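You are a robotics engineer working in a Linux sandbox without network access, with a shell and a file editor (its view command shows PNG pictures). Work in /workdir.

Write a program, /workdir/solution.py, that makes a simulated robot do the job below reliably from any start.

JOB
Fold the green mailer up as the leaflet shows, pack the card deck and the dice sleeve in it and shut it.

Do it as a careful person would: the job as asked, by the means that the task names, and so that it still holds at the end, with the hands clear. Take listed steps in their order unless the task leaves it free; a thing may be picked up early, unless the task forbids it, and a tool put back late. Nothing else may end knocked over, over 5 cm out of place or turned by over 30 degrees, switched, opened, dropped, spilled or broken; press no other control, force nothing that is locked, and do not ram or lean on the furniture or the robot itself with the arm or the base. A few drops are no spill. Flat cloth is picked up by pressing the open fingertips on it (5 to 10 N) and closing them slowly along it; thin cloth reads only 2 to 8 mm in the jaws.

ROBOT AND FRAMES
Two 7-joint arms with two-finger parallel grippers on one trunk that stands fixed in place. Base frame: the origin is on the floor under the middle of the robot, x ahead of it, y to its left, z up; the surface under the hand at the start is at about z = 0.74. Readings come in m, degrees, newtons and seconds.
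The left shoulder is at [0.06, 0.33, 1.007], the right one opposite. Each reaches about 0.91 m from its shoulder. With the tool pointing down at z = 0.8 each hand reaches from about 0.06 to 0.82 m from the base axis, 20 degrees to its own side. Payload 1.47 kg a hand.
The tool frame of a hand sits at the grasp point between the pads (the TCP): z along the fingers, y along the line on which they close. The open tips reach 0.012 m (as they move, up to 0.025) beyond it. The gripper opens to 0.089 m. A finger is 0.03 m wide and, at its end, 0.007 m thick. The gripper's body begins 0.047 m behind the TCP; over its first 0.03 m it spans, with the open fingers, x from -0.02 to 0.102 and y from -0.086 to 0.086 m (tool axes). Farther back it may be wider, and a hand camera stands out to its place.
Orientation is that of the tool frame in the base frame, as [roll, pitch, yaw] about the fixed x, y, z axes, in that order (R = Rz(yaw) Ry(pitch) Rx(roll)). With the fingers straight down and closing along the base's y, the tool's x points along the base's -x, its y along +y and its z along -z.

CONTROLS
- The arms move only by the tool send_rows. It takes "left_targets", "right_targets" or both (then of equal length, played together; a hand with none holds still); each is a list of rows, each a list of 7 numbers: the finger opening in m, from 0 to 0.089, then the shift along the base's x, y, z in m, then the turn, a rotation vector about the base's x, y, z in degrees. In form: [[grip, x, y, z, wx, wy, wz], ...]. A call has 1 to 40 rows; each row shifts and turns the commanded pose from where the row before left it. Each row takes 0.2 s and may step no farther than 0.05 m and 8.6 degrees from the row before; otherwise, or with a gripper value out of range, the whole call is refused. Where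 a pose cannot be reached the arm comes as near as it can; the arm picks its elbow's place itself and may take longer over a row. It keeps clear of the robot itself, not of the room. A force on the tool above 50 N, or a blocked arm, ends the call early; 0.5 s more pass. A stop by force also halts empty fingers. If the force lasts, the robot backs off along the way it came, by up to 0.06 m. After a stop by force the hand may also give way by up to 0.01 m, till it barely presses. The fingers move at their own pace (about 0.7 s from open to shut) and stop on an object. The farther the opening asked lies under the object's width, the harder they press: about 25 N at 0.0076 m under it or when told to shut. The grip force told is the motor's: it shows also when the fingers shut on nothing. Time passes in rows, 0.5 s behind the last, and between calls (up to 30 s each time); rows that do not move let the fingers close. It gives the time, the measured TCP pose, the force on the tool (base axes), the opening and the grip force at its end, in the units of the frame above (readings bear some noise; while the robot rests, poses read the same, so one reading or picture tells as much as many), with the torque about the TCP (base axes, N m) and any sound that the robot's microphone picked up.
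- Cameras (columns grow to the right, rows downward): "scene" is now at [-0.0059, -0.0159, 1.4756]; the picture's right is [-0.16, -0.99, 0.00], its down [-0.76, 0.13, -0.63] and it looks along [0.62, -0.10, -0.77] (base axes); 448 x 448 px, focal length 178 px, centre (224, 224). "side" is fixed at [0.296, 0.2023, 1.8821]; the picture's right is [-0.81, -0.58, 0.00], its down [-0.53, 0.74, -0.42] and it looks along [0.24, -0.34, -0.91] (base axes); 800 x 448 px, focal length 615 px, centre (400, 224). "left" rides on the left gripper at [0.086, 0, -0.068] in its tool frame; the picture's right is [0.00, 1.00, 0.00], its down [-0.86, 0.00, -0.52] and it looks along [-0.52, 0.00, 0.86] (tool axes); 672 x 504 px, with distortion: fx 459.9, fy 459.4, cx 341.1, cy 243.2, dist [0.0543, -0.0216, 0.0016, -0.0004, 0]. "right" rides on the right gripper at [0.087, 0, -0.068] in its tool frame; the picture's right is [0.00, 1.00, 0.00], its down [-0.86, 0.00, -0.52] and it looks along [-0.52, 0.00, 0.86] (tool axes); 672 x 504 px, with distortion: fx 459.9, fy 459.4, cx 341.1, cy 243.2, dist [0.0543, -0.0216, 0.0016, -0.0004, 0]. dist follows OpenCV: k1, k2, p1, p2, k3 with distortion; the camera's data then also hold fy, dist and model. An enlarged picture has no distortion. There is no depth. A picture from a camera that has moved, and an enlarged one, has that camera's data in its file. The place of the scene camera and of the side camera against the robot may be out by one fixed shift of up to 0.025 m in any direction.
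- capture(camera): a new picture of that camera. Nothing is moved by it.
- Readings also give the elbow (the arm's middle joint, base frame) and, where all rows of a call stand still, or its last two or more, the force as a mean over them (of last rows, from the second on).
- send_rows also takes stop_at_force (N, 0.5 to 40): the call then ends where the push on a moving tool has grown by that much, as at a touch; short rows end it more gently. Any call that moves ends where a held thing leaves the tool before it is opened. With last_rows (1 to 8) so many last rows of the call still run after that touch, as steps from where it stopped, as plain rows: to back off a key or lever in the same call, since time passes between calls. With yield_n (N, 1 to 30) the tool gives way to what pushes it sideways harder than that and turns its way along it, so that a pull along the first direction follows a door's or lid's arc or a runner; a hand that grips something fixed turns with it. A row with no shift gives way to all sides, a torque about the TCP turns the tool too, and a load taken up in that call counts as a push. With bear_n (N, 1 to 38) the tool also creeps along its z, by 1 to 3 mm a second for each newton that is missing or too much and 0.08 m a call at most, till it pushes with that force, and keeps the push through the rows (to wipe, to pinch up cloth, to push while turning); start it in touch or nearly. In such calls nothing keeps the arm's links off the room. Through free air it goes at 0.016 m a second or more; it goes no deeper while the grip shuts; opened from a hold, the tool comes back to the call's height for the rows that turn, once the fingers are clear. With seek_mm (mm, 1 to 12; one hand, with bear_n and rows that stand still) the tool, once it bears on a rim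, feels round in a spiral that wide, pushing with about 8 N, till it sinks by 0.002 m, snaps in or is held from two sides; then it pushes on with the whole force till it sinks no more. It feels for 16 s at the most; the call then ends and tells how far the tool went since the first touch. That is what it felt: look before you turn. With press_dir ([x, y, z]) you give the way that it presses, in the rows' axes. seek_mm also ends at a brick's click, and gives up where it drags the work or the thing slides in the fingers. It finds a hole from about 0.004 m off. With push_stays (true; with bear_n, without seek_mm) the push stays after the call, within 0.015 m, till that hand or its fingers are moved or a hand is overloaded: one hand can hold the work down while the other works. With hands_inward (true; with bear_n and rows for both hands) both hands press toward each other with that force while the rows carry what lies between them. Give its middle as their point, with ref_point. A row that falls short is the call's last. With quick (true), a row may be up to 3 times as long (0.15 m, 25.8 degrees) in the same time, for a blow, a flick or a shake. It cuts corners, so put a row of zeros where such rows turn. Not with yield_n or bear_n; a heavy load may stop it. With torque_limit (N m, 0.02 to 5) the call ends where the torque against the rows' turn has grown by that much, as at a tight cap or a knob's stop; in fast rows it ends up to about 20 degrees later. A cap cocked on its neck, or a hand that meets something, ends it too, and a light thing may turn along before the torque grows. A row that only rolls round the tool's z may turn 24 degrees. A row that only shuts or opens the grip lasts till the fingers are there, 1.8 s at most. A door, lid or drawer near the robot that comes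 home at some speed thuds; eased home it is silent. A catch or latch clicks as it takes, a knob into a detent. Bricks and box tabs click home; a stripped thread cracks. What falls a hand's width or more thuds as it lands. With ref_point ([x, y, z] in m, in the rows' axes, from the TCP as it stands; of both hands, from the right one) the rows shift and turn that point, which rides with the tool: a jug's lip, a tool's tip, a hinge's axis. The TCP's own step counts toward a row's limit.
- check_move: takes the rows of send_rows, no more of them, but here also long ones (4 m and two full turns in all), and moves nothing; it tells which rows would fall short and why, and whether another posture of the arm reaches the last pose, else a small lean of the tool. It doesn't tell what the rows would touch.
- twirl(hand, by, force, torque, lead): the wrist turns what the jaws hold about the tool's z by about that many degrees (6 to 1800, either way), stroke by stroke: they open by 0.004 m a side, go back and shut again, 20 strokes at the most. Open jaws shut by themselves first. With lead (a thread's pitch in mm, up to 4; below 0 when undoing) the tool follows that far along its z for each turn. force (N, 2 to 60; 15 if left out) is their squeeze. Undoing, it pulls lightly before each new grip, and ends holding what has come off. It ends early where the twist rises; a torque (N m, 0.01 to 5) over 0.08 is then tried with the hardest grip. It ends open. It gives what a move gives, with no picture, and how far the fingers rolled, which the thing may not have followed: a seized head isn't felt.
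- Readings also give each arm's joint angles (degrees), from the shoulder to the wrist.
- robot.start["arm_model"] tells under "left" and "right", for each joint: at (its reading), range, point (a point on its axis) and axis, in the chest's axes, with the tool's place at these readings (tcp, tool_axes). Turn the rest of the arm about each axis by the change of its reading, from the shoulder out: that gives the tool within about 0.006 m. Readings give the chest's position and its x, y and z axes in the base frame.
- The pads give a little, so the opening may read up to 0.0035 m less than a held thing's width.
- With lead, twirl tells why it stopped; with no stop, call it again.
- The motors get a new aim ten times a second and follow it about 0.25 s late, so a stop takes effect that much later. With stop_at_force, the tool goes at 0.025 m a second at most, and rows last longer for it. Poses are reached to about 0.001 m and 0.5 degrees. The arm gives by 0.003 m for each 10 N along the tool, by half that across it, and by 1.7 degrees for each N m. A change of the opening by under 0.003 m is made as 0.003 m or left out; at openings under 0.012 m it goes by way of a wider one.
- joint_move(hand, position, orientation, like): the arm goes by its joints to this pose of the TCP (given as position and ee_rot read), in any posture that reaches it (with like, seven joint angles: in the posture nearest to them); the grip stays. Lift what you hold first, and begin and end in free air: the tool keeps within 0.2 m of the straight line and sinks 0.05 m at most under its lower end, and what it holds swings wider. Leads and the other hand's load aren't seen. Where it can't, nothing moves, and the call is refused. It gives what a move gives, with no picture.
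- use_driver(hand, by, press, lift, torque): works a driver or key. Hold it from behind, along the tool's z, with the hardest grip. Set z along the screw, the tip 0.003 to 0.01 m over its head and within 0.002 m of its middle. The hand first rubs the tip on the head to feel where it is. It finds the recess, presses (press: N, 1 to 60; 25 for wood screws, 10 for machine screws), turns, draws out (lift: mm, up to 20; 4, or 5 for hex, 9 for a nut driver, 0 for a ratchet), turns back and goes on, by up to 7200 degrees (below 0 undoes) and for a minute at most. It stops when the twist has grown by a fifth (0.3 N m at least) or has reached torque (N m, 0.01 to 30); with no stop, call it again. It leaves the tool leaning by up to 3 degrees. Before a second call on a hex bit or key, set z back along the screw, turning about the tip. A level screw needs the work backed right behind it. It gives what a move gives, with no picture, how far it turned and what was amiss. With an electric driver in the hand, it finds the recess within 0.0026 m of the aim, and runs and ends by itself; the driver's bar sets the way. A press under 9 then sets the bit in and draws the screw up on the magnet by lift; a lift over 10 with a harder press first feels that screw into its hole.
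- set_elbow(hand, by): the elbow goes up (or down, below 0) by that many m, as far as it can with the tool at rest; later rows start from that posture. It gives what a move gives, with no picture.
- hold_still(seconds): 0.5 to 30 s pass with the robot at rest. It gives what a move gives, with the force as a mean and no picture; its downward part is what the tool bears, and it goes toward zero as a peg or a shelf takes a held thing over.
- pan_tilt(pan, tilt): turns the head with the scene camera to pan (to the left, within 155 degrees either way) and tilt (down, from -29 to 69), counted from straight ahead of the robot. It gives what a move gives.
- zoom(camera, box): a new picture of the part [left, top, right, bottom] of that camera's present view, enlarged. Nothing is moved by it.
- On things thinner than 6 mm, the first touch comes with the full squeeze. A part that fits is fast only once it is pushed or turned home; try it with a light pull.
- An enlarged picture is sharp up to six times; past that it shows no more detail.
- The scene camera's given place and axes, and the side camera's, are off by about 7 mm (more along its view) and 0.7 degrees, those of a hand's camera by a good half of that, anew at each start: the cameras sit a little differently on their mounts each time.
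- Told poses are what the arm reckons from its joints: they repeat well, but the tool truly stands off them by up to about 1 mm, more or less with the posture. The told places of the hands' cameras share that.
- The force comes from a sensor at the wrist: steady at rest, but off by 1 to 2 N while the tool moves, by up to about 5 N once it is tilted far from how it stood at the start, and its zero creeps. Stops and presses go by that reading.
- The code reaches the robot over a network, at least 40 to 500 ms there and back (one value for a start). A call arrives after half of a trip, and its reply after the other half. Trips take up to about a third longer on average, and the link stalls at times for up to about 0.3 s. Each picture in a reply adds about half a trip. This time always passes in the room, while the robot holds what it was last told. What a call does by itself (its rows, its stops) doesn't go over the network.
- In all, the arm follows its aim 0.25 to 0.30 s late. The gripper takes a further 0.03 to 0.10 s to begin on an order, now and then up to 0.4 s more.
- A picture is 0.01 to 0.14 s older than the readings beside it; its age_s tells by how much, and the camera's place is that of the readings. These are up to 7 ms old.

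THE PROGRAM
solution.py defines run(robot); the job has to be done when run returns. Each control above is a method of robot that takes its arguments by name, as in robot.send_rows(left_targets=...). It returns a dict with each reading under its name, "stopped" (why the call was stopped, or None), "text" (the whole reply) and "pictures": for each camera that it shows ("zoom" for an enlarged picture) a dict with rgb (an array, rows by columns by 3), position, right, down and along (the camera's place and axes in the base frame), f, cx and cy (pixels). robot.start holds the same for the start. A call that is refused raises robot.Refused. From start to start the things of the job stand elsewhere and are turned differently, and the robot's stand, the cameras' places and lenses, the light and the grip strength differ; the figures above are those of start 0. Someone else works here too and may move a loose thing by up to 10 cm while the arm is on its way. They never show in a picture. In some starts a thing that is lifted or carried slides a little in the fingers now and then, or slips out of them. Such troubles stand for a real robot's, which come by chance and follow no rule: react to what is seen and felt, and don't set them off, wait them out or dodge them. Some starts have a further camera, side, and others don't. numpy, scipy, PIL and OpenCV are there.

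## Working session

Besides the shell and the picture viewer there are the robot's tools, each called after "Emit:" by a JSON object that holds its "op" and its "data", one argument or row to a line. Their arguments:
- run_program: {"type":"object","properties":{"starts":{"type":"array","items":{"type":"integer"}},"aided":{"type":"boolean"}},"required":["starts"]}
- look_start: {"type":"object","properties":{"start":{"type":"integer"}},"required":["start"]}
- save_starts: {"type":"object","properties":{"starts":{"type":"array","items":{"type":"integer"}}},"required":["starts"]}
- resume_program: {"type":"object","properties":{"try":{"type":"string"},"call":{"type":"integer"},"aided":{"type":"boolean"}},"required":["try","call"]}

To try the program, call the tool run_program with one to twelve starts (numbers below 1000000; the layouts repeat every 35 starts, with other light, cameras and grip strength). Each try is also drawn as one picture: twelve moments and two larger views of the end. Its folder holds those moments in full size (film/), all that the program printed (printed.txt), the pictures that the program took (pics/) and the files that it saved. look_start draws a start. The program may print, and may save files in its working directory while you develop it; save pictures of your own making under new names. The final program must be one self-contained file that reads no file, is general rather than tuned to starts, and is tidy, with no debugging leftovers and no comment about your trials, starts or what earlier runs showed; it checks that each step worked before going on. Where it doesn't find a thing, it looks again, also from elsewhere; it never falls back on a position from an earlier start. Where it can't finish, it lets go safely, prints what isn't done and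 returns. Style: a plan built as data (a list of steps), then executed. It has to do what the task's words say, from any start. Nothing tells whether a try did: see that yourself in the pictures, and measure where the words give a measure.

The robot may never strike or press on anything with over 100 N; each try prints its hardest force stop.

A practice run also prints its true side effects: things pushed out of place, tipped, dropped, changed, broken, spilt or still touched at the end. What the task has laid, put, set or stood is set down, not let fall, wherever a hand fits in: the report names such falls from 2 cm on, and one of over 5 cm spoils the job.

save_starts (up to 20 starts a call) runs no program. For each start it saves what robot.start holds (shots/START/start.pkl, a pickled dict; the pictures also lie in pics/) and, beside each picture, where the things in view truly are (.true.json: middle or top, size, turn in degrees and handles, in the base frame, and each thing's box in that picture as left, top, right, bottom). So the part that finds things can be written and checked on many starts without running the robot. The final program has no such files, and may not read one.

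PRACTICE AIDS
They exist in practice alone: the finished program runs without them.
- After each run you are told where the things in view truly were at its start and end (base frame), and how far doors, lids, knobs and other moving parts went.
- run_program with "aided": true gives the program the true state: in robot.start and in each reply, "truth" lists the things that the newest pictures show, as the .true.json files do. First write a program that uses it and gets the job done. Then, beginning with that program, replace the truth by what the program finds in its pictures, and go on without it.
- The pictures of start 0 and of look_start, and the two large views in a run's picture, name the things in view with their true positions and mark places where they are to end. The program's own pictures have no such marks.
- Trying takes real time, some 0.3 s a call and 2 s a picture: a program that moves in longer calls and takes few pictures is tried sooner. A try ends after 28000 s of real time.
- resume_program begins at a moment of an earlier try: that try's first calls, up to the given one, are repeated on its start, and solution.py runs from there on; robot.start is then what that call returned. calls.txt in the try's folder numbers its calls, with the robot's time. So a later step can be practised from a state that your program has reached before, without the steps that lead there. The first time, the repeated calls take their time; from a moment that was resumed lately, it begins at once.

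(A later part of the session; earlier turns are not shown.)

```bash
cd /workdir && cat src/d_job.py src/e_steps.py
```

```text
# ---------------------------------------------------------------- the job

HOME = on_table(510, 0, -90)   # where both hands reach the mailer well for packing and shutting


class Job:
    """The robot, what it knows of the things, and what its hands hold."""

    def __init__(self, robot):
        self.arms, self.eyes = Arms(robot), Eyes(robot)
        self.mailer = Mailer(HOME)
        self.deck = Item("card deck", "purple", "purple", 91, 59, 19)
        self.dice = Item("dice sleeve", "red", "pale", 104, 26, 22)
        self.edge = None                      # x of the table's front edge
        self.holds = {}                       # side -> the panel or the item in that hand
        self.sight, self.sighted = [], None   # the latest views, and the last move before them

    def pinch(self, side, what, least=1.0, most=4.0, opening=0):
        """Shuts the jaws gently and tells by their width whether they hold what they should."""
        for stage in (most + 12, most + 4):
            if stage < self.arms.grip[side] - 3:
                self.arms.jaws(side, stage)
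        width = self.arms.jaws(side, opening)
        require(least < width < most, f"the {NAME[side]} hand shut to {width:.1f} mm and missed its hold")
        self.holds[side] = what

    def let_go(self, *sides):
        """Opens and withdraws the given hands, or all that hold the card."""
        for side in sides or list(self.holds):
            self.arms.jaws(side, 28)
            del self.holds[side]
            self.arms.back_off(side, 70)

    def glide(self, angles=None, pose=None, **how):
        """Folds and moves the mailer by the hands that hold it, each riding on its panel."""
        mailer, arms, angles = self.mailer, self.arms, angles or {}
        seats = {s: np.linalg.inv(mailer.frame(panel)) @ arms.aim[s] for s, panel in self.holds.items()}
        start, before = mailer.pose, dict(mailer.angle)
        distance, twist = apart(start, start if pose is None else pose)
        count = math.ceil(max(1, distance / 12, twist / 3, *(abs(a - before[p]) / 6 for p, a in angles.items())))
        frames = []
        for t in np.arange(1, count + 1) / count:
            mailer.pose = start if pose is None else between(start, pose, t)
            mailer.angle.update({panel: lerp(before[panel], angle, t) for panel, angle in angles.items()})
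            frames.append({s: (mailer.frame(panel) @ seats[s], None) for s, panel in self.holds.items()})
        arms.play(frames, **how)
        require(all(arms.opening(s) > 1 for s in self.holds), "the card slipped out of the fingers")

    def lookout(self, side, away=160):
        """The pose from which a hand's camera sees the whole mailer from its side."""
        x, y = self.mailer.pose[:2, 3]
        return self.arms.aloft(side, tool((x, y - side * away, TABLE), DOWN, (0, -side, 0)))

    def stand_by(self, side):
        """Parks a hand high up on its own side."""
        goal = self.lookout(side, 330)
        if apart(self.arms.aim[side], goal)[1] < 1:
            self.arms.go(side, goal, step=45)
        else:
            self.arms.swing(side, goal)

    def free_hands(self):
        """The hands that hold nothing, the lower one first."""
        return sorted((s for s in SIDES if s not in self.holds), key=lambda s: self.arms.aim[s][2, 3])

    def view_from(self, side, pose):
        """A view from about that pose, with the fingers opened out of the picture."""
        if max(apart(self.arms.aim[side], pose)) > 25:
            self.arms.swing(side, pose)
        if self.arms.grip[side] < 80:
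            self.arms.jaws(side, 89)
        return self.eyes.view(NAME[side])

    def vantages(self):
        """Views of the table from one place after another, each with the area that it is searched in."""
        table = (self.edge + np.arange(0, 420, 8), np.arange(-600, 601, 7))
        for side in self.free_hands():
            self.stand_by(side)
        yield [self.eyes.view("scene")], table
        for side in self.free_hands():
            for y, outward in ((330, 1), (200, -1)):
                pose = tool((self.edge + 200, -side * y, TABLE), DOWN, (0, -side * outward, 0))
                yield [self.view_from(side, self.arms.aloft(side, pose))], table
            self.stand_by(side)

    def look(self, *creases):
        """Finds the mailer with the cameras of the free hands, and gauges the given creases."""
        mailer, vantages = self.mailer, self.vantages()
        if self.sighted is self.arms.reply and not creases:
            return self.sight
        for _ in range(4):
            expected = mailer.pose
            self.sight = [self.view_from(side, self.lookout(side)) for side in self.free_hands()]
            if locate_mailer(mailer, self.sight, around(expected, 130, 10), creases):
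                if apart(expected, mailer.pose)[0] < 50:
                    self.sighted = self.arms.reply
                    return self.sight
            elif not any(locate_mailer(mailer, views, area, creases) for views, area in vantages):
                break
        raise Trouble("the mailer is not to be found")

    def confirm(self, side):
        """Makes sure with a hand's camera that the mailer is still where it was seen."""
        require(agreement(self.mailer, self.eyes.view(NAME[side])) > 0.6, "the mailer has moved")

    def stand_clear(self):
        """Puts down or lets go what the hands hold, and takes them up and away."""
        arms = self.arms
        for side in sorted(SIDES, key=lambda s: (s in self.holds, -arms.aim[s][2, 3])):
            held = self.holds.pop(side, None)
            if isinstance(held, Item) and arms.opening(side) > held.width - 8:
                arms.go(side, shift(0, 0, 20) @ arms.aim[side], *held.way_back)
                arms.go(side, shift(0, 0, -42) @ arms.aim[side], step=5, touch=7)
            if arms.aim[side][2, 3] < arms.HIGH - 20:
                arms.relieve(side)
                if held or arms.opening(side) > arms.grip[side] + 1:
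                    arms.jaws(side, min(89, arms.opening(side) + 20))
                arms.back_off(side, 70)
            else:
                self.stand_by(side)
        for side in self.free_hands():
            self.stand_by(side)
        self.sighted = None


def survey(job):
    """Finds the table's edge and the blank: roughly with the head's camera, then with the hands'."""
    job.eyes.robot.pan_tilt(pan=0, tilt=55)
    for side in sorted(SIDES, key=lambda s: -s * job.arms.aim[s][1, 3]):
        job.stand_by(side)
    scene = [job.eyes.view("scene")]
    job.edge = table_edge(scene) or table_edge([job.eyes.view(NAME[side]) for side in SIDES])
    require(job.edge, "the table's edge is not to be found")
    locate_mailer(job.mailer, scene, (job.edge + np.arange(50, 400, 15), np.arange(-400, 401, 15)))
    job.edge = table_edge(job.look()) or job.edge


def calibrate(job):
    """Learns how the hand cameras sit on their mounts, from views all round the flat blank."""
    job.look()
    views, (x, y) = [], job.mailer.pose[:2, 3]
    for side in SIDES:
        job.stand_by(-side)
        for ahead, aside, azimuth in ((150, 60, 25), (20, 170, 90), (-60, 40, -140)):
            pose = tool((x + ahead, y - side * aside, TABLE), DOWN, facing(side, azimuth))
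            views.append(job.view_from(side, job.arms.aloft(side, pose)))
    fit(job.mailer, views, learn=True)
    if min(agreement(job.mailer, view) for view in views) < 0.6:
        job.eyes.mounts.clear()
        raise Trouble("the views of the blank do not agree")
    job.edge = table_edge(views) or job.edge

# ---------------------------------------------------------------- holds on the mailer

def front_grip(mailer, side, height=34, opening=0, inside=0, camera=OUTWARD):
    """The jaws across the front wall, from over its free edge."""
    return mailer.frame("front") @ tool((48, -53.5 - height, inside), (-0.25, 1, 0), camera, opening, side=side)


def side_grip(pose, side, height):
    """The jaws across a side wall, leaning away from the lid."""
    return pose @ tool((88.3, 2, height), (0, 0.14, -1), (0, -1, 0), side=side)


def hold_front(job, side, height=34, then=()):
    """Pinches the standing front wall and sets it upright; `then` are the states to which it is to go."""
    arms, mailer = job.arms, job.mailer
    job.look()
    grips = [front_grip(state, side, height) for state in (mailer, *then)]
    arms.swing(side, front_grip(mailer, side, 120), *grips, opening=32)
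    job.confirm(-side)
    arms.go(side, grips[0], step=15, hold=1)
    job.pinch(side, "front")
    job.glide({"front": max(88, mailer.angle["front"])})


def hold_side(job, side):
    """Pinches a side wall that is locked, or else both its ears, which then keep the other walls square."""
    arms, mailer, pose = job.arms, job.mailer, job.mailer.pose
    arms.swing(side, side_grip(pose, side, 130), side_grip(pose, side, 12), opening=32)
    job.confirm(-side)
    assisted = not mailer.locked
    if assisted:
        raise_back(job, -side)
    arms.go(side, side_grip(pose, side, 90))
    arms.go(side, side_grip(pose, side, 35 if side in mailer.locked else 22), step=15, hold=1)
    job.pinch(side, "floor", *((4.5, 9.5) if side in mailer.locked else (1, 4)))
    mailer.angle.update({("front ear", side): 90, ("back ear", side): 90})
    if assisted:
        job.let_go(-side)
    if assisted and mailer.angle["front"] < 84:
        arms.go(side, side_grip(pose, side, 2), step=2, hold=2)
        arms.relieve(side, 4)
    mailer.angle["front"] = 90


def raise_back(job, side):
    """Holds the back wall upright by an ear, or by a wing where a curled side flap covers the ear."""
    if job.mailer.curled(side):
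        panel, (u, v), along, camera = ("wing", side), (105, 175), (-1, -0.5, 0), (0, 1, 0)
    else:
        panel, (u, v), along, camera = ("back ear", side), (117.3, 86.5), (-0.45, -1, 0), OUTWARD

    def grip(above):
        return job.mailer.frame(panel) @ tool((u, v + above, 0), along, camera, side=side)

    job.arms.swing(side, grip(70), grip(0), opening=24)
    job.arms.go(side, grip(0), step=15, hold=2)
    job.pinch(side, panel)
    job.glide({"back": 91, "lid": 0}, hold=3)


def carry(job, side, goal):
    """Carries the held mailer just clear of the table, sets it down by feel and lets go."""
    arms, lifted = job.arms, shift(0, 0, 6)
    job.glide(pose=lifted @ job.mailer.pose)
    job.glide(pose=lifted @ goal)
    arms.go(side, shift(0, 0, -24) @ arms.aim[side], step=2, touch=4)
    arms.relieve(side)
    job.mailer.pose = goal
    job.let_go()


def put_at(job, goal, side=LEFT):
    """Brings the mailer to a place by its front wall, unless it stands there."""
    for _ in range(4):
        job.look()
        distance, angle = apart(job.mailer.pose, goal)
        if distance < 25 and angle < 8:
            return
        hold_front(job, side, 40, [Mailer(goal, job.mailer.angle)])
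        carry(job, side, goal)
    raise Trouble("the mailer does not stay where it is put")


def bench(job):
    """Where the blank lies clear of the table's edge and of the leaflet."""
    return on_table(np.clip(480, job.edge + 100, job.edge + 160), 0, -90)


# ---------------------------------------------------------------- front wall, back wall and ears

def slide(job, goal, abreast):
    """Slides the blank with two finger tips, which stand side by side at the share `abreast` of the way."""
    arms, start = job.arms, job.mailer.pose
    seat = shift(0, 20, 0) @ turn((0, 0, 1), -90 - yaw_of(between(start, goal, abreast)))

    def tips(share, height):
        pose = between(start, goal, share) @ seat
        return {s: (tool(apply(pose, (s * 120, 0, height)), (0, s * 0.12, -1), facing(s, 35)), 0) for s in SIDES}

    distance, angle = apart(start, goal)
    shares = np.linspace(0, 1.1, int(max(distance / 10, angle / 4)) + 3)   # the card lags behind the tips
    way = [tips(share, -6) for share in shares]
    for s in SIDES:
        arms.swing(s, tips(0, 140)[s][0], way[0][s][0], way[-1][s][0])
    arms.play([tips(0, 10)], hold=2)
    arms.play(way[:1], step=4)
    arms.play(way[1:] + [tips(shares[-1], 30)])
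    job.mailer.pose = goal


def drag_to_edge(job):
    """Turns the blank in strokes until its front wall faces the robot, and slides that over the table's edge."""
    for _ in range(8):
        job.edge = table_edge(job.look()) or job.edge
        start, goal = job.mailer.pose, on_table(job.edge + 76, 0, -90)
        u, v, _ = apply(np.linalg.inv(goal), start[:3, 3])
        twist = wrap(yaw_of(goal) - yaw_of(start))
        if abs(u) < 30 and abs(v) < 10 and abs(twist) < 4:
            return
        if abs(twist) > 35:
            slide(job, on_table(job.edge + 130, 0, yaw_of(start) + np.clip(twist, -70, 70)), abreast=0.5)
        else:
            slide(job, goal, abreast=1)
    raise Trouble("the blank does not slide to the table's edge")


def fold_front(job):
    """One hand holds the blank down; the other lifts the overhanging wall, pinches it and creases it."""
    arms, mailer = job.arms, job.mailer

    def bent():
        return [Mailer(mailer.pose, {"front": a}) for a in (90, 120, 146, 120)] + [Mailer(bench(job), {"front": 88})]

    if mailer.angle["front"] > 45:
        hold_front(job, LEFT, then=bent())
    else:
        drag_to_edge(job)
        pose = mailer.pose

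        def weight(height):
            return pose @ tool((62, 30, height), (-0.25, 0, -1), (1, 0, 0), 89)

        def lifter(v, height):
            """The pad of the front finger of the open jaws, under the wall."""
            return pose @ tool((50, v, height), (-0.25, 0.28, -1), INWARD, 80, across=-40, back=14, side=LEFT)

        arms.swing(RIGHT, weight(120), weight(0))
        job.confirm(LEFT)
        arms.go(RIGHT, weight(25), opening=89)
        arms.go(RIGHT, weight(-2), step=10)
        arms.swing(LEFT, lifter(-135, 150), lifter(-117, 0),
                   *(front_grip(state, LEFT, camera=INWARD) for state in [Mailer(pose, {"front": 72}), *bent()]))
        arms.go(LEFT, lifter(-128, 30), lifter(-128, 0), lifter(-117, 0), opening=80)
        arc = zip(np.linspace(58, 61, 12), np.linspace(6.5, 78, 12))
        arms.go(LEFT, *(lifter(-53.5 - radius * cosd(a), radius * sind(a)) for radius, a in arc), step=5)
        mailer.angle["front"] = 72
        arms.go(LEFT, front_grip(mailer, LEFT, 40, 40, 15, INWARD), opening=40)
        arms.go(LEFT, front_grip(mailer, LEFT, camera=INWARD), opening=24, step=6, hold=2)
        job.pinch(LEFT, "front")
        arms.back_off(RIGHT, 60)
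        arms.go(RIGHT, pose @ tool((260, 60, 220), (-0.4, 0, -1), (1, 0, 0), 89))
    job.glide({"front": 146})
    arms.wait(CREASING)
    job.glide({"front": 88})
    carry(job, LEFT, bench(job))


def fold_back(job):
    """Tips the blank to get a finger under the right back ear, and creases the back wall by that ear."""
    arms, mailer, ear = job.arms, job.mailer, ("back ear", RIGHT)
    put_at(job, bench(job))
    hold_front(job, LEFT)
< truncated lines 326-473 >
...ax(math.degrees(math.atan2(-side * y, x)), 10) - 60, False
    for attempt in range(5):
        azimuth = wrap(-side * yaw_of(item.pose), 180, azimuth - 90)
        grip = reachable_grip(job, side, item, azimuth)
        above = shift(0, 0, 110) @ grip
        distance, angle = apart(arms.aim[side], above)
        if attempt and distance < 8 and angle < 6:
            return side, azimuth, grip
        if attempt == 0 or angle > 30:
            arms.swing(side, above, grip)
        arms.go(side, above, opening=min(89, item.width + 40), hold=2)
        item.seen = locate_item(item, [job.eyes.view(NAME[side])], around(item.pose, 120, 5))
        if not item.seen:
            break
    return None


def find(job, item):
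    """Looks for an item where it was last, then all over the table, and ends with a hand over it."""
    approach = item.seen and hover(job, item)
    for views, area in () if approach else job.vantages():
        if locate_item(item, views, area, close=False):
            beside_tray = not job.mailer.locked or apart(item.pose, job.mailer.pose)[0] > 100
            approach = beside_tray and hover(job, item)
        if approach:
            break
    require(approach, f"the {item.name} is not to be found")
    return approach


def take(job, side, item, grip, lift=40):
    """Takes an item across its width and lifts it; gives the hand's pose on the item."""
    arms = job.arms
    arms.go(side, shift(0, 0, 110) @ grip, shift(0, 0, 30) @ grip)
    arms.go(side, grip, step=5, hold=1, touch=10)
    require(apart(arms.pose(side), grip)[0] < 6, f"the fingers came down on the {item.name}")
    arms.go(side, grip)
    job.pinch(side, item, item.width - 7, item.width + 5, item.width - 10)
    item.way_back = [shift(0, 0, lift) @ grip]
    arms.go(side, *item.way_back, step=15)
    require(arms.opening(side) > item.width - 8, f"the {item.name} slipped out")
    return np.linalg.inv(item.pose) @ grip


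def reachable_grip(job, side, item, azimuth):
    """The most upright grip on an item that the arm reaches."""
    ahead = facing(side, azimuth)
    across = np.cross(DOWN, ahead)
    place = item.pose[:3, 3] + ahead * (12 if item is job.deck else 0)
    out = unit((place - job.arms.kinematics[side].points[0]) * (1, 1, 0))
    for pitch, roll in ((0, 0), (10, 0), (15, 5), (25, 10), (35, 13)):
        along = DOWN + ahead * np.sign(ahead @ out) * sind(pitch) + across * np.sign(across @ out) * sind(roll)
        height = max(6, 2 + 15 * sind(pitch) + (item.width / 2 + 14) * sind(roll))
        grip = tool(place + (0, 0, height), along, ahead, item.width)
        if job.arms.kinematics[side].posture([shift(0, 0, 110) @ grip, grip])[1] > 10:
            return grip
    raise Trouble(f"the {item.name} is out of reach")


def swivel(side, start, azimuth, goal, goal_azimuth):
    """Poses from start to goal that turn the wrist the way that keeps it within its range."""
    twist = -side * (goal_azimuth - azimuth)
    count = 1 + int(abs(twist) / 45)
    untwisted = pose_of(turn((0, 0, 1), -twist)[:3, :3] @ goal[:3, :3], goal[:3, 3])
    poses = [between(start, untwisted, k / count) for k in range(1, count + 1)]
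    return [turn((0, 0, 1), twist * k / count, pose[:3, 3]) @ pose for k, pose in enumerate(poses, 1)]


def bring(job, side, item, *way):
    """Carries the held item along a way, by which it can also be brought back."""
    item.way_back, item.seen = [*way[::-1], *item.way_back], False
    job.arms.go(side, *way, hold=1)
    require(job.arms.opening(side) > item.width - 8, f"the {item.name} slipped out")


def set_down(job, side, item, goal):
    """Lowers the held item until it rests, and lets go."""
    arms = job.arms
    arms.go(side, shift(0, 0, -2) @ goal, step=5, hold=1, touch=7)
    require(arms.pose(side)[2, 3] < goal[2, 3] + 18, f"something is in the way of the {item.name}")
    arms.jaws(side, item.width + 8)
    del job.holds[side]
    item.seen = True
    arms.go(side, shift(0, 0, 70) @ arms.aim[side], step=15)


def clear_away(job, item):
    """Puts an item aside where the blank will not sweep it along."""
    side, _, grip = find(job, item)
    if abs(item.pose[1, 3]) > 390:
        return
    hold = take(job, side, item, grip)
    card = np.vstack([apply(job.mailer.frame(face), corners) for face, corners in job.mailer.faces.items()])
    aside = max(410, np.max(-side * card[:, 1]) + 65)
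    place = on_table(max(470, job.edge + 110), -side * aside, yaw_of(item.pose), 0)
    bring(job, side, item, shift(0, 0, 40) @ place @ hold)
    set_down(job, side, item, place @ hold)
    item.pose = place


def in_tray(job, item):
    """Whether an item is seen to lie in the tray."""
    views, tray, before = job.look(), job.mailer.pose, item.pose
    item.pose = berth(job, item)[0]
    if not locate_item(item, views, around(tray, 70, 4)):
        item.pose = before
        return False
    return all(abs(apply(np.linalg.inv(tray), item.pose[:3, 3])[:2]) < (80, 50))


def berth(job, item, side=RIGHT):
    """Where an item is to lie, the deck on the tray's floor and the dice across it, and the hand's pose on it."""
    pose = job.mailer.pose
    if item is job.deck:
        return pose @ shift(0, 3, 0.75) @ turn((0, 0, 1), 90), pose @ tool((0, -9, 6.75), DOWN, FORWARD, item.width)
    return pose @ shift(0, -14, 20.5), pose @ tool((0, -14, 26.5), (0, 0.11, -1), INWARD, item.width, side=side)


def fetch(job, item):
    """Takes an item from the table and brings it into the tray from the side, in front of the open lid."""
    pose = job.mailer.pose
    side, azimuth, grip = find(job, item)
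    hold = take(job, side, item, grip)
    goal = shift(0, 0, hold[2, 3] + finger_reach(item.width) * hold[2, 2] - 6) @ berth(job, item, side)[1]
    lift, goal_azimuth = (shift(0, 0, 75), -150) if item is job.deck else (shift(0, 0, 55), -60)
    forward = shift(*-20 * pose[:3, 1])
    beside = shift(*side * 270 * pose[:3, 0]) @ forward @ lift @ turn((0, 0, 1), -side * 30, goal[:3, 3]) @ goal
    raised = shift(0, 0, 75) @ grip
    bring(job, side, item, raised, *swivel(side, raised, azimuth, beside, goal_azimuth - side * (yaw_of(pose) + 90)))
    job.confirm(-side)
    bring(job, side, item, forward @ lift @ goal, lift @ goal)
    set_down(job, side, item, goal)
    job.arms.go(side, shift(0, 0, 40) @ forward @ forward @ job.arms.aim[side])


def regrip(job, item):
    """Lifts an item that lies askew in the open tray just a little and sets it down in its berth."""
    place, goal = berth(job, item)
    twist = turn((0, 0, 1), wrap(yaw_of(item.pose) - yaw_of(place), 180), place[:3, 3])
    grip = shift(*difference(place, item.pose)[0]) @ twist @ goal
    job.arms.swing(LEFT, shift(0, 0, 110) @ grip, grip, goal, opening=item.width + 14)
    take(job, LEFT, item, grip, lift=14)
    bring(job, LEFT, item, shift(0, 0, 14) @ goal)
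    set_down(job, LEFT, item, goal)


def reach_under_tuck(job, item):
    """Leans in between the front wall and the folded tuck, and brings the top item back to the middle."""
    arms, tray = job.arms, job.mailer.pose

    def way_to(spot):
        return [tray @ spot @ tool((0, -ahead, height), (0, sind(lean), -cosd(lean)), (1, 0, 0), 35)
                for ahead, height, lean in ((50, 76, 24), (0, 76, 24), (0, 52, 21), (0, 32, 15))]

    place = np.linalg.inv(tray) @ item.pose
    (u, v), skew = place[:2, 3], wrap(yaw_of(place), 180)
    way_in = way_to(shift(u / 2, v - u / 2 * sind(skew) + 1, 0) @ turn((0, 0, 1), skew))
    way_out = way_to(shift(-u / 2, -12, 0))[::-1]
    arms.swing(LEFT, *way_in, *way_out, opening=35)
    arms.go(LEFT, *way_in[1:], step=5, hold=1, touch=10)
    arms.jaws(LEFT, item.width - 6)
    arms.go(LEFT, way_in[-1] @ shift(0, 0, -14), way_out[0] @ shift(0, 0, -14), step=5)
    arms.go(LEFT, way_out[0], step=5, hold=1, touch=7)
    arms.jaws(LEFT, 35)
    arms.go(LEFT, *way_out[1:], step=8)


def settle(job, item, move):
    """Sees that an item lies in the tray, and moves it until it leaves room for the wings and the tuck."""
    for _ in range(4):
        require(in_tray(job, item), f"the {item.name} does not lie in the tray")
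        u, v, _ = apply(np.linalg.inv(job.mailer.pose) @ item.pose, item.faces["top"]).T
        if abs(u).max() < 68 and -48 < v.min() and v.max() < 57:
            return
        job.stand_by(RIGHT)
        move(job, item)
    raise Trouble(f"the {item.name} does not stay in its place")


def retrieve(job, item):
    """Moves the tray away from an item that is lost, perhaps right beside it, and puts the item aside."""
    away = RIGHT if item.pose[1, 3] > 0 else LEFT
    put_at(job, shift(0, -150 * away, 0) @ HOME, away)
    clear_away(job, item)


def pack(job, item):
    """Lays an item in its berth in the tray."""
    outside = not in_tray(job, item)
    if outside and not item.seen:
        retrieve(job, item)
    put_at(job, HOME)
    if outside:
        fetch(job, item)
    settle(job, item, regrip)


# ---------------------------------------------------------------- the lid

# The angles at which the lid's flaps pass into the tray.
FLAPS = {"tuck": (55, 110), ("wing", LEFT): (86, 125), ("wing", RIGHT): (86, 125)}


def wing_mark(pose, side, u, v, opening=0, z=98):
    """The hand from the side, the upper corner of its front finger's tip at (u, v, z)."""
    camera = unit((1, 0, -1))
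    return pose @ tool((u, v, z) + 15.5 * camera, (-1, 0, -1), camera, opening, opening / 2, side=side), opening


def squeeze_wing(job, side):
    """Sweeps a wing forward and squeezes it flat on the lid, so that it springs back to a right angle."""
    arms, pose = job.arms, job.mailer.pose

    def sweep(*way, **how):
        arms.trace(side, *(wing_mark(pose, side, *point) for point in way), **how)

    way = ((170, 85, 0, 150), (115, 72), (55, 53))
    arms.swing(side, *(wing_mark(pose, side, *point)[0] for point in way), opening=0)
    sweep((150, 80), (115, 76), hold=1)
    sweep((115, 62), (111, 46), (100, 33), (90, 27), step=5)
    sweep((90, 27, 34), hold=3)
    sweep((78, 24, 34), (66, 27, 31), step=5, hold=1)
    sweep((56, 36, 22), (53, 44, 13), (53, 52.5), step=4, hold=10)
    job.pinch(side, "lid", 3.5, 10)
    job.mailer.angle["wing", side] = 172


def release_wing(job, side):
    """Lets a squeezed wing rise and draws the hand out sideways."""
    pose = job.mailer.pose
    job.arms.trace(side, wing_mark(pose, side, 55, 27, 32), step=8)
    job.arms.trace(side, wing_mark(pose, side, 125, 27, 32, 115), step=15)
    del job.holds[side]
    job.mailer.angle["wing", side] = 97


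def fold_tuck(job):
    """The left hand sweeps the tuck forward and down while the right one holds the lid."""
    arms, pose = job.arms, job.mailer.pose

    def mark(ahead, above, opening=0):
        """The tip of the front finger, counted from the tuck's crease."""
        return pose @ tool((-15, 53.5 - ahead, 166 + above), (0.1, 0, -1), (-1, 0, 0), opening, -opening / 2), opening

    def sweep(*way, **how):
        arms.trace(LEFT, *(mark(*point) for point in way), **how)

    arms.swing(LEFT, mark(-30, 80)[0], mark(30, -30, 34)[0], opening=0)
    sweep((-24, 35), hold=1)
    sweep((-8, 35), (10, 31), (24, 19), (30, 8), step=5)
    sweep((30, 8, 37), hold=3)
    sweep((33, -5, 37), (29, -18, 33), step=5, hold=1)
    sweep((24, -23, 28), step=4, hold=4)
    sweep((30, -20, 34), (30, 45, 34), step=10)
    job.mailer.angle["tuck"] = 70


def fold_flaps(job):
    """Folds the right wing and holds the lid by it; then the tuck, and last the left wing, which would block it."""
    mailer = job.mailer

    def unfolded(flap):
        return mailer.angle[flap] < FLAPS[flap][0]

    if not any(map(unfolded, FLAPS)):
        return
    put_at(job, HOME)
    hold_front(job, LEFT, 46)
    squeeze_wing(job, RIGHT)
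    job.let_go(LEFT)
    job.arms.go(LEFT, shift(-40, 80, 40) @ job.arms.aim[LEFT])
    job.look()
    for _ in range(3):
        if unfolded("tuck"):
            fold_tuck(job)
            job.look("tuck")
    if unfolded(("wing", LEFT)):
        squeeze_wing(job, LEFT)
    for side in sorted(job.holds):
        release_wing(job, side)


def shut_lid(job):
    """The right hand steadies the tray; the left one, astride the lid's edge, steers the tuck in."""
    arms, mailer = job.arms, job.mailer
    if mailer.angle["lid"] > 66:
        return
    job.look()
    pose = mailer.pose

    def lid(angle):
        return pose @ turn((1, 0, 0), angle, (0, 53.5, 62))

    def weight(height):
        """Both finger tips on the right wall's ridge."""
        camera = np.array([cosd(18), 0, -sind(18)])
        return pose @ tool((87.5, -10, height) + 15.5 * camera, (-sind(18), 0, -cosd(18)), camera, 50)

    def astride(angle, corner=66):
        """One finger behind the lid and one on the tuck, which they keep bent in to `corner` degrees."""
        lean = lerp(8, 56, angle / 70)
        depth = 28 * cosd(corner - lean)
        opening = 28 * sind(corner - lean) + depth * sind(lean) / cosd(lean) + 2
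        at = (-10, 54.5, 166 - depth / cosd(lean))
        return lid(angle) @ tool(at, (0, -sind(lean), -cosd(lean)), (-1, 0, 0), opening, opening / 2), opening

    def presser(angle):
        """The rear finger on the middle of the lid, the front one clear of the tuck."""
        at = apply(np.linalg.inv(pose) @ lid(angle), (-10, 54.5, 117))
        return pose @ tool(at, DOWN, (-1, 0, 0), 72, 36)

    arms.swing(RIGHT, weight(120), weight(58), opening=50)
    job.confirm(LEFT)
    arms.go(RIGHT, weight(70), step=15)
    arms.go(RIGHT, weight(58), step=3, hold=1)
    angles = np.linspace(max(mailer.angle["lid"], 0), 70, 21)
    first, opening = astride(angles[0])
    arms.swing(LEFT, first @ shift(0, 0, -50), first, astride(70)[0], presser(90), opening=opening + 16)
    arms.go(LEFT, first @ shift(0, 0, -25))
    arms.go(LEFT, first, step=5)
    arms.jaws(LEFT, opening)
    arms.trace(LEFT, *(astride(a) for a in angles[1:]), hold=2)
    arms.trace(LEFT, (between(arms.aim[LEFT], presser(70), 0.5), 59), (presser(70), 72), hold=1)
    arms.go(LEFT, *(presser(a) for a in (78, 85, 90, 95)), step=3, hold=50)
    mailer.angle.update({"lid": 90, "tuck": 90})
    arms.go(RIGHT, weight(66), step=2)
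    arms.back_off(RIGHT, 80)
    arms.go(LEFT, shift(0, 0, 10) @ arms.aim[LEFT], step=2)
    arms.back_off(LEFT, 50)


def press_lid(job):
    """Presses the lid's front edge home if it has sprung back."""
    arms = job.arms

    def tip(height):
        return job.mailer.pose @ tool((0, -38, height), DOWN, (-1, 0, 0))

    for _ in range(3):
        if job.mailer.angle["lid"] >= 90:
            return
        job.stand_by(RIGHT)
        arms.swing(LEFT, tip(120), tip(55), opening=0)
        arms.go(LEFT, tip(100))
        arms.go(LEFT, tip(52), step=3, hold=1, touch=32)
        arms.wait(15)
        arms.go(LEFT, shift(0, 0, 16) @ arms.aim[LEFT], step=2)
        arms.go(LEFT, tip(120))
        job.mailer.angle.update({"lid": 90, "tuck": 90})
        job.look("lid")
```

```bash
cd /workdir && sed -n 165,325p src/e_steps.py
```

```text
    job.glide({"front": 88})
    carry(job, LEFT, bench(job))


def fold_back(job):
    """Tips the blank to get a finger under the right back ear, and creases the back wall by that ear."""
    arms, mailer, ear = job.arms, job.mailer, ("back ear", RIGHT)
    put_at(job, bench(job))
    hold_front(job, LEFT)
    job.look()
    pose = mailer.pose
    tipped = pose @ turn((0, 1, 0), -10, (-136, 0, 0))
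    seat = tool((102, 78, 0), (-cosd(25), -sind(25), 0), (0, 1, 0))
    grip = Mailer(tipped, {ear: 30}).frame(ear) @ seat
    stages = [{"back": 80, ear: 0}, {"back": 110, ear: -15}, {"back": 146, ear: -35}]
    lowest = apply(grip, [(x, y, finger_reach(60)) for x in (-15.5, 15.5) for y in (-36.5, 36.5)])[:, 2].min()

    def scoop(out, height):
        return shift(*pose[:3, 0] * out + (0, 0, TABLE + 2 + height - lowest)) @ grip

    arms.swing(RIGHT, scoop(60, 130), grip, *(Mailer(pose, stage).frame(ear) @ seat for stage in stages))
    job.glide(pose=tipped)
    arms.go(RIGHT, scoop(45, 0), opening=60)
    arms.go(RIGHT, scoop(-12, 0), step=10)
    mailer.angle[ear] = 30
    arms.go(RIGHT, grip, opening=24, step=8, hold=2)
    job.pinch(RIGHT, ear)
    job.glide({"back": 20, ear: 35}, pose=pose)
    job.let_go(LEFT)
    arms.go(LEFT, shift(0, 230, 30) @ arms.aim[LEFT])
    for stage in stages:
        job.glide(stage, hold=10 if stage is stages[-1] else 0)
    job.glide({"back": 79, ear: 0})


def fold_ears(job, side):
    """A finger tip sweeps each ear of a side round until it lies almost flat on its wall."""
    arms, mailer = job.arms, job.mailer
    put_at(job, bench(job))
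    hold_front(job, -side)
    pose = mailer.pose
    # Each way is a list of the finger tip's (u, distance from the middle along v, z).
    for ear, v_sign, along, camera, way in (
        ("back ear", 1, (-0.7, 0.3, -1), (1, -1.2, 0),
         [(175, 70, 90), (160, 88, 26), (126, 84, 22), (128, 53, 21), (117, 31, 21), (101, 20, 22), (82, 18, 22),
          (67, 24, 22), (57, 35, 22), (62, 14, 24), (62, 8, 100)]),
        ("front ear", -1, (-0.3, 0, -1), (1, 0, 0),
         [(126, 90, 110), (126, 85, 24), (125, 73, 24), (128, 53, 24), (122, 34, 24), (104, 20, 25), (85, 16, 25),
          (67, 23, 25), (57, 33, 25), (62, 14, 24), (62, 8, 100)]),
    ):
        poses = [pose @ tool((u, v_sign * v, z), along, camera, side=side) for u, v, z in way]
        if v_sign > 0:
            arms.swing(side, shift(0, 0, 60) @ poses[0], *poses, opening=0)
        arms.go(side, *poses[:3])
        arms.go(side, *poses[3:9], step=8, hold=8)
        if v_sign > 0:
            arms.wait(15)   # this wall gives way, and an ear that springs back too far wedges the side flap
        arms.go(side, *poses[9:])
        mailer.angle[ear, side] = 87
    mailer.angle["back"] = min(64, mailer.angle["back"])


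# ---------------------------------------------------------------- side walls

def wall_mark(pose, side, u, z, lean=0, opening=0, across=0):
    """The hand over a side of the mailer, leaning outward, the tip of its inner finger at (u, z)."""
    along = (-sind(lean), 0.14, -cosd(lean))
    return pose @ tool((u, 0, z), along, FORWARD, opening, opening / 2 + across, side=side), opening


def curl_flap(job, side, sweep):
    """Tips the mailer to get under a flat side flap, lifts it, and bends it over close to its ridge."""
    pose = job.mailer.pose
    job.glide(pose=pose @ turn((0, 1, 0), -8 * side, (-91 * side, 0, 0)))
    sweep((240, 10, 45), (205, 10, 45), step=15)
    sweep((198, 27, 45), step=8)
    job.glide(pose=pose)
    sweep((180, 50, 45), (155, 66, 42), (125, 74, 38), (100, 73, 36), step=8)
    bends = ((20, 32), (45, 26), (65, 18), (80, 10))
    sweep(*((90.5 - 14 * sind(bend), 62.5 + 14 * cosd(bend), lean, 0, 7) for bend, lean in bends), step=3)
    sweep((78, 64, 10, 0, -7), (77, 56, 10, 0, -7), step=3, hold=2)
    sweep((73, 66, 8, 0, -7), (62, 72), step=4)
    sweep(*((62, 72, 0, opening) for opening in range(13, 64, 5)), hold=2)
    sweep((60, 65, 10, 62), (55, 62, 8, 52), step=5, hold=2)


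def gather_flap(job, side, sweep):
    """Gets the jaws round a side flap, whether flat or sprung back, and closes them in on its two walls."""
    if job.mailer.curled(side):
        height = np.clip(62 * sind(job.mailer.angle["outer", side]) + 14, 42, 68)
        sweep((190, 110, 45, 44), (160, height, 45, 44), step=15)
        sweep((104, height, 45, 44), (94, 67, 45, 44), (82, 68, 36, 44), (71, 66, 26, 44), (60, 63, 15, 44), step=5)
    else:
        curl_flap(job, side, sweep)
    for point in ((51, 60, 6, 44), (50, 55, 5, 44), (52, 42, 3, 40.5), (61, 31, 1, 31), (70, 25, 0, 22)):
        sweep(point, step=5, hold=2)
        require(job.arms.push(side) < 13, "the side flap is in the fingers' way")


def seat_tabs(job, side, sweep):
    """Squeezes a side's two walls together and pushes them down until both tabs have clicked."""
    arms, pose = job.arms, job.mailer.pose
    sweep((75, 26, 0, 17), (79, 31, 0, 13), (82, 35, 0, 8), step=2, hold=2)
    sweep((88, 37), hold=3)
    job.pinch(side, "floor", 4.5, 12)
    for height in (22, 17, 13, 9, 5):
        if arms.clicks < 2 and arms.push(side) < 36:
            sweep((88, height), step=2, hold=1)
    arms.relieve(side)
    arms.jaws(side, 20)
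    del job.holds[side]
    sweep((78, 90, 0, 20))
    for v in (0, 20, -20):
        for height in (90, 68, 62, 59, 56, 53, 50, 68):
            if arms.clicks < 2:
                mark = wall_mark(pose @ shift(0, v, 0), side, 88, height)
                arms.trace(side, mark, step=15 if height > 65 else 3, hold=1)
    sweep((88, 110, 0, arms.grip[side]))
    arms.go(side, shift(0, -side * 90, 60) @ arms.aim[side])


def roll_side(job, side):
    """Rolls a side flap up and over its ears and locks it in the floor, while the other hand holds the far side."""
    arms, mailer = job.arms, job.mailer
    if side in mailer.locked:
        return
    put_at(job, on_table(510, -70 * side, -90 + 22 * side), side)
    hold_side(job, -side)
    job.look()
    require(mailer.angle["back"] > 83, "the back wall has fallen back")
    pose, standing = mailer.pose, mailer.angle["outer", side] > 82

    def sweep(*way, **how):
        arms.trace(side, *(wall_mark(pose, side, *point) for point in way), **how)

    way = ((245, 130, 45), (240, 8, 45), (100, 73, 36), (50, 60), (88, 18))
    arms.swing(side, *(wall_mark(pose, side, *point)[0] for point in way), opening=0)
    if standing:
        sweep((72, 110, 0, 32), (72, 35, 0, 32), step=15)
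    else:
        arms.clicks = 0
        gather_flap(job, side, sweep)
    seat_tabs(job, side, sweep)
    require(arms.clicks or standing, "the tabs did not click into their slots")
    mailer.locked.add(side)
    mailer.angle.update({(panel, side): 90 for panel in ("outer", "ridge", "inner", "front ear", "back ear")})


# ---------------------------------------------------------------- deck and dice

def hover(job, item):
    """Brings a hand over an item until its camera sees it there; gives the hand, its azimuth and its grip."""
    arms = job.arms
    side = LEFT if item.pose[1, 3] > 0 else RIGHT
    job.stand_by(-side)
    x, y, _ = item.pose[:3, 3] - arms.kinematics[side].points[0]
    azimuth, item.seen = max(math.degrees(math.atan2(-side * y, x)), 10) - 60, False
    for attempt in range(5):
        azimuth = wrap(-side * yaw_of(item.pose), 180, azimuth - 90)
        grip = reachable_grip(job, side, item, azimuth)
        above = shift(0, 0, 110) @ grip
```

```bash
cd /workdir && cat src/b_arms.py src/f_run.py
```

```text
# ---------------------------------------------------------------- the arms

class Kinematics:
    """One arm's joints, to pick postures from which a motion can be followed."""

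    def __init__(self, start, side):
        model = start["arm_model"][NAME[side]]
        chest = pose_of(np.array(start["chest axes"]).T, 1000 * np.array(start["chest position"]))
        self.at, self.limits = np.radians(model["at"]), np.radians(model["range"])
        self.points = apply(chest, 1000 * np.array(model["point"]))
        self.axes = unit(np.array(model["axis"]) @ chest[:3, :3].T)
        tool_axes = Rotation.from_matrix(np.array(model["tool_axes"]).T).as_matrix()
        self.tool = chest @ pose_of(tool_axes, 1000 * np.array(model["tcp"]))
        self.twists = np.zeros((7, 4, 4))
        self.twists[:, :3, :3] = np.cross(np.eye(3), self.axes[:, None])
        self.twists[:, :3, 3] = np.cross(self.points, self.axes)

    def forward(self, q):
        """For each row of joint angles: the tool pose, the joints' points and their axes."""
        d = (q - self.at)[..., None, None]
        links = np.eye(4) + np.sin(d) * self.twists + (1 - np.cos(d)) * (self.twists @ self.twists)
        for k in range(1, 7):
            links[:, k] = links[:, k - 1] @ links[:, k]
        rotations = links[..., :3, :3]
        points = (rotations @ self.points[..., None])[..., 0] + links[..., :3, 3]
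        return links[:, 6] @ self.tool, points, (rotations @ self.axes[..., None])[..., 0]

    def solve(self, goal, q, rounds, free=(1,) * 7):
        """Least-change steps towards a pose; gives the joints and the degrees they have to spare."""
        for _ in range(rounds):
            poses, points, axes = self.forward(q)
            twist = Rotation.from_matrix(goal[:3, :3] @ poses[:, :3, :3].transpose(0, 2, 1)).as_rotvec()
            miss = np.hstack([goal[:3, 3] - poses[:, :3, 3], 300 * twist])
            jac = np.dstack([np.cross(axes, poses[:, None, :3, 3] - points), 300 * axes]) * np.array(free)[:, None]
            step = (jac @ np.linalg.solve(jac.transpose(0, 2, 1) @ jac + 100 * np.eye(6), miss[..., None]))[..., 0]
            q = q + step * np.minimum(1, 0.4 / (np.abs(step).max(1, keepdims=True) + 1e-9))
        if rounds > 10:
            q = wrap(q, 2 * np.pi)
        forearm = lerp(points[:, 3, None], points[:, 4, None], np.linspace(0, 1, 4)[:, None])
        spare = np.minimum.reduce([
            np.degrees(np.minimum(q - self.limits[:, 0], self.limits[:, 1] - q)).min(1),
            np.degrees(q[:, 3]) - 25,
            np.degrees(q[:, 5]) + 5,
            (np.hypot(forearm[..., 0], forearm[..., 1]).min(1) - 110) / 2,
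            (forearm[..., 2].min(1) - TABLE - 80) / 2])
        return q, spare - 10 * np.maximum(np.linalg.norm(miss, axis=1) - 2, 0)

    def posture(self, poses):
        """The joints at the first pose from which the others follow best, and the degrees to spare."""
        wrist = apply(poses[0], (0, 0, -250)) - self.points[0]
        bearing = math.atan2(wrist[1], wrist[0]) * np.sign(self.axes[0, 2])
        q = np.array([(bearing - 0.8 * swing, pitch * (0.1 + 0.2 * abs(swing)), swing, 1.8, 0, 1.2, 0)
                      for pitch in (1, -2) for swing in np.radians(np.arange(-75, 76, 15))])
        q, _ = self.solve(poses[0], q, 25, free=(1, 1, 0, 1, 1, 1, 1))
        first, spare = self.solve(poses[0], q, 20)
        q = first
        for a, b in zip(poses, poses[1:]):
            distance, angle = apart(a, b)
            count = 1 + int(distance / 50 + angle / 10)
            for k in range(1, count + 1):
                q, now = self.solve(between(a, b, k / count), q, 4)
                spare = np.minimum(spare, now)
        best = np.argmax(np.minimum(spare, 30) - 3 * abs(first[:, 2]))
        return np.degrees(first[best]), spare[best]


class Arms:
    """Moves the hands to absolute poses and keeps their latest readings."""
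    HIGH = 1070

    def __init__(self, robot):
        self.robot, self.reply, self.clicks = robot, robot.start, 0
        self.kinematics = {s: Kinematics(robot.start, s) for s in SIDES}
        self.aim = {s: self.pose(s) for s in SIDES}
        self.grip = {s: min(89, self.opening(s)) for s in SIDES}

    def reading(self, side, name):
        return np.array(self.reply[f"{NAME[side]}_{name}"])

    def pose(self, side):
        rotation = Rotation.from_euler("xyz", self.reading(side, "ee_rot"), degrees=True)
        return pose_of(rotation.as_matrix(), 1000 * self.reading(side, "position"))

    def opening(self, side):
        return 1000 * float(self.reading(side, "opening"))

    def push(self, side):
        """The upward force on the tool."""
        return self.reading(side, "force")[2]

    def divided(self, frames, step):
        """The frames with as many between them as keep each step short."""
        last, parts = dict(self.aim), []
        for frame in frames:
            gaps = np.array([apart(last[s], pose) for s, (pose, _) in frame.items()])
            count = max(1, math.ceil(np.max(gaps / (step, 7)) - 1e-6))
            parts += [{s: (between(last[s], pose, k / count), opening) for s, (pose, opening) in frame.items()}
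                      for k in range(1, count + 1)]
            last.update({s: pose for s, (pose, _) in frame.items()})
        return parts

    def play(self, frames, step=30, hold=0, touch=None):
        """Runs through frames, each {side: (pose, opening or None)}; with touch, ends at that force."""
        frames = frames + frames[-1:] * hold
        options = {"stop_at_force": touch} if touch else {}
        while frames:
            frames = self.divided(frames, step)
            rows, done = {s: [] for s in frames[0]}, 40
            for frame in frames[:done]:
                for s, (pose, opening) in frame.items():
                    offset, twist = difference(self.aim[s], pose)
                    self.aim[s], self.grip[s] = pose, self.grip[s] if opening is None else opening
                    rows[s].append(np.r_[self.grip[s] / 1000, offset / 1000, twist].round(7).tolist())
            self.reply = self.robot.send_rows(**{f"{NAME[s]}_targets": rows[s] for s in rows}, **options)
            self.clicks += self.reply["text"].count("click")
            stopped = self.reply["stopped"]
            if stopped or any("reach" in key for key in self.reply):
                missed = max(apart(self.aim[s], self.pose(s))[0] for s in rows)
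                self.aim.update({s: self.pose(s) for s in rows})
                # Lifting off a panel also counts as losing a held thing; a true loss shows in the jaws' width.
                emptied = re.search(r"row (\d+).*left the tool", stopped or "")
                if emptied:
                    done = min(int(emptied[1]), len(frames) - 1)
                elif stopped and touch:
                    return
                else:
                    require(not stopped and missed < 15, stopped or "a pose is out of reach")
            frames = frames[done:]

    def go(self, side, *poses, opening=None, **how):
        self.play([{side: (pose, opening)} for pose in poses], **how)

    def trace(self, side, *marks, **how):
        """Goes through marks, each a pose with its opening."""
        self.play([{side: mark} for mark in marks], **how)

    def jaws(self, side, opening):
        """Sets the jaws and tells how wide they then are."""
        self.go(side, self.aim[side], opening=opening, hold=2)
        return self.opening(side)

    def wait(self, seconds):
        for _ in range(seconds // 15):
            self.reply = self.robot.hold_still(seconds=15)

    def back_off(self, side, distance):
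        self.go(side, self.aim[side] @ shift(0, 0, -distance))

    def relieve(self, side, keep=0):
        """Takes the strain off an arm that presses down, all but `keep` newtons."""
        place = self.pose(side)[:3, 3] - (0, 0, 0.6 * keep)
        self.go(side, pose_of(self.aim[side][:3, :3], place), step=3, hold=1)

    def aloft(self, side, pose):
        """The pose lifted clear of everything on the table, and drawn in if that is too far out."""
        pose = shift(0, 0, max(0, self.HIGH - pose[2, 3])) @ pose
        out = (apply(pose, (0, 0, -200)) - self.kinematics[side].points[0]) * (1, 1, 0)
        return shift(*-unit(out) * max(0, np.linalg.norm(out) - 590)) @ pose

    def rise(self, side):
        if self.aim[side][2, 3] < self.HIGH - 20:
            self.go(side, self.aloft(side, self.aim[side]), step=45)

    def swing(self, side, goal, *then, opening=None):
        """Goes to goal by way of the free air, where it sets its jaws and takes a posture fit for the poses after."""
        self.rise(side)
        if opening is not None and opening != self.grip[side]:
            self.jaws(side, opening)
        above = self.aloft(side, goal)
        joints, _ = self.kinematics[side].posture([above, goal, *then])
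        self.reply = self.robot.joint_move(
            hand=NAME[side], position=(above[:3, 3] / 1000).tolist(), like=joints.tolist(),
            orientation=Rotation.from_matrix(above[:3, :3]).as_euler("xyz", degrees=True).tolist())
        self.aim[side] = self.pose(side) if self.reply["stopped"] else above
        require(not self.reply["stopped"], self.reply["stopped"])
        if goal[2, 3] < above[2, 3]:
            self.go(side, goal, step=45)



# ---------------------------------------------------------------- the plan

def plan(job):
    """The steps in their order: (what it does, action, its arguments, the angles that creases must then have)."""
    def ears(side):
        return {("front ear", side): (70, 112), ("back ear", side): (70, 112)}

    return [
        ("find the blank", survey, (), {}),
        ("put the card deck aside", clear_away, (job.deck,), {}),
        ("put the dice sleeve aside", clear_away, (job.dice,), {}),
        ("slide the blank to the table's edge", drag_to_edge, (), {}),
        ("calibrate the hand cameras", calibrate, (), {}),
        ("fold up the front wall", fold_front, (), {"front": (82, 100)}),
        ("fold up the back wall", fold_back, (), {"back": (60, 105)}),
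        ("fold in the right ears", fold_ears, (RIGHT,), ears(RIGHT)),
        ("fold in the left ears", fold_ears, (LEFT,), ears(LEFT)),
        ("roll in the right side wall", roll_side, (RIGHT,), {("outer", RIGHT): (84, 96)}),
        ("roll in the left side wall", roll_side, (LEFT,), {("outer", LEFT): (84, 96)}),
        ("pack the card deck", pack, (job.deck,), {}),
        ("pack the dice sleeve", pack, (job.dice,), {}),
        ("fold the wings and the tuck", fold_flaps, (), FLAPS),
        ("keep the dice sleeve clear of the wings", settle, (job.dice, reach_under_tuck), {}),
        ("shut the lid", shut_lid, (), {"lid": (66, 96)}),
        ("press the lid home", press_lid, (), {"lid": (88, 96)}),
    ]


def carry_out(job, action, arguments, angles, again):
    """Does one step and checks it; a step that is done again starts from a new look."""
    if again:
        job.stand_clear()
        if action is not survey:
            job.look(*angles)
    action(job, *arguments)
    job.let_go()
    if angles:
        job.look(*angles)
    for crease, (least, most) in angles.items():
        require(least <= job.mailer.angle[crease] <= most, f"a crease stands at {job.mailer.angle[crease]:.0f} degrees")


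def run(robot):
    job = Job(robot)
    steps, failures = plan(job), 0
    mishaps = (Trouble, robot.Refused, ValueError, cv2.error)
    while steps and failures < TRIES:
        name, *step = steps[0]
        try:
            carry_out(job, *step, again=failures > 0)
            steps, failures = steps[1:], 0
        except mishaps as trouble:
            print(f"Could not {name}: {trouble}")
            failures += 1
    try:
        job.stand_clear()
    except mishaps as trouble:
        print(f"Could not take the hands clear: {trouble}")
    print("Not done: " + "; ".join(step[0] for step in steps) if steps else "The mailer is folded, packed and shut.")
```

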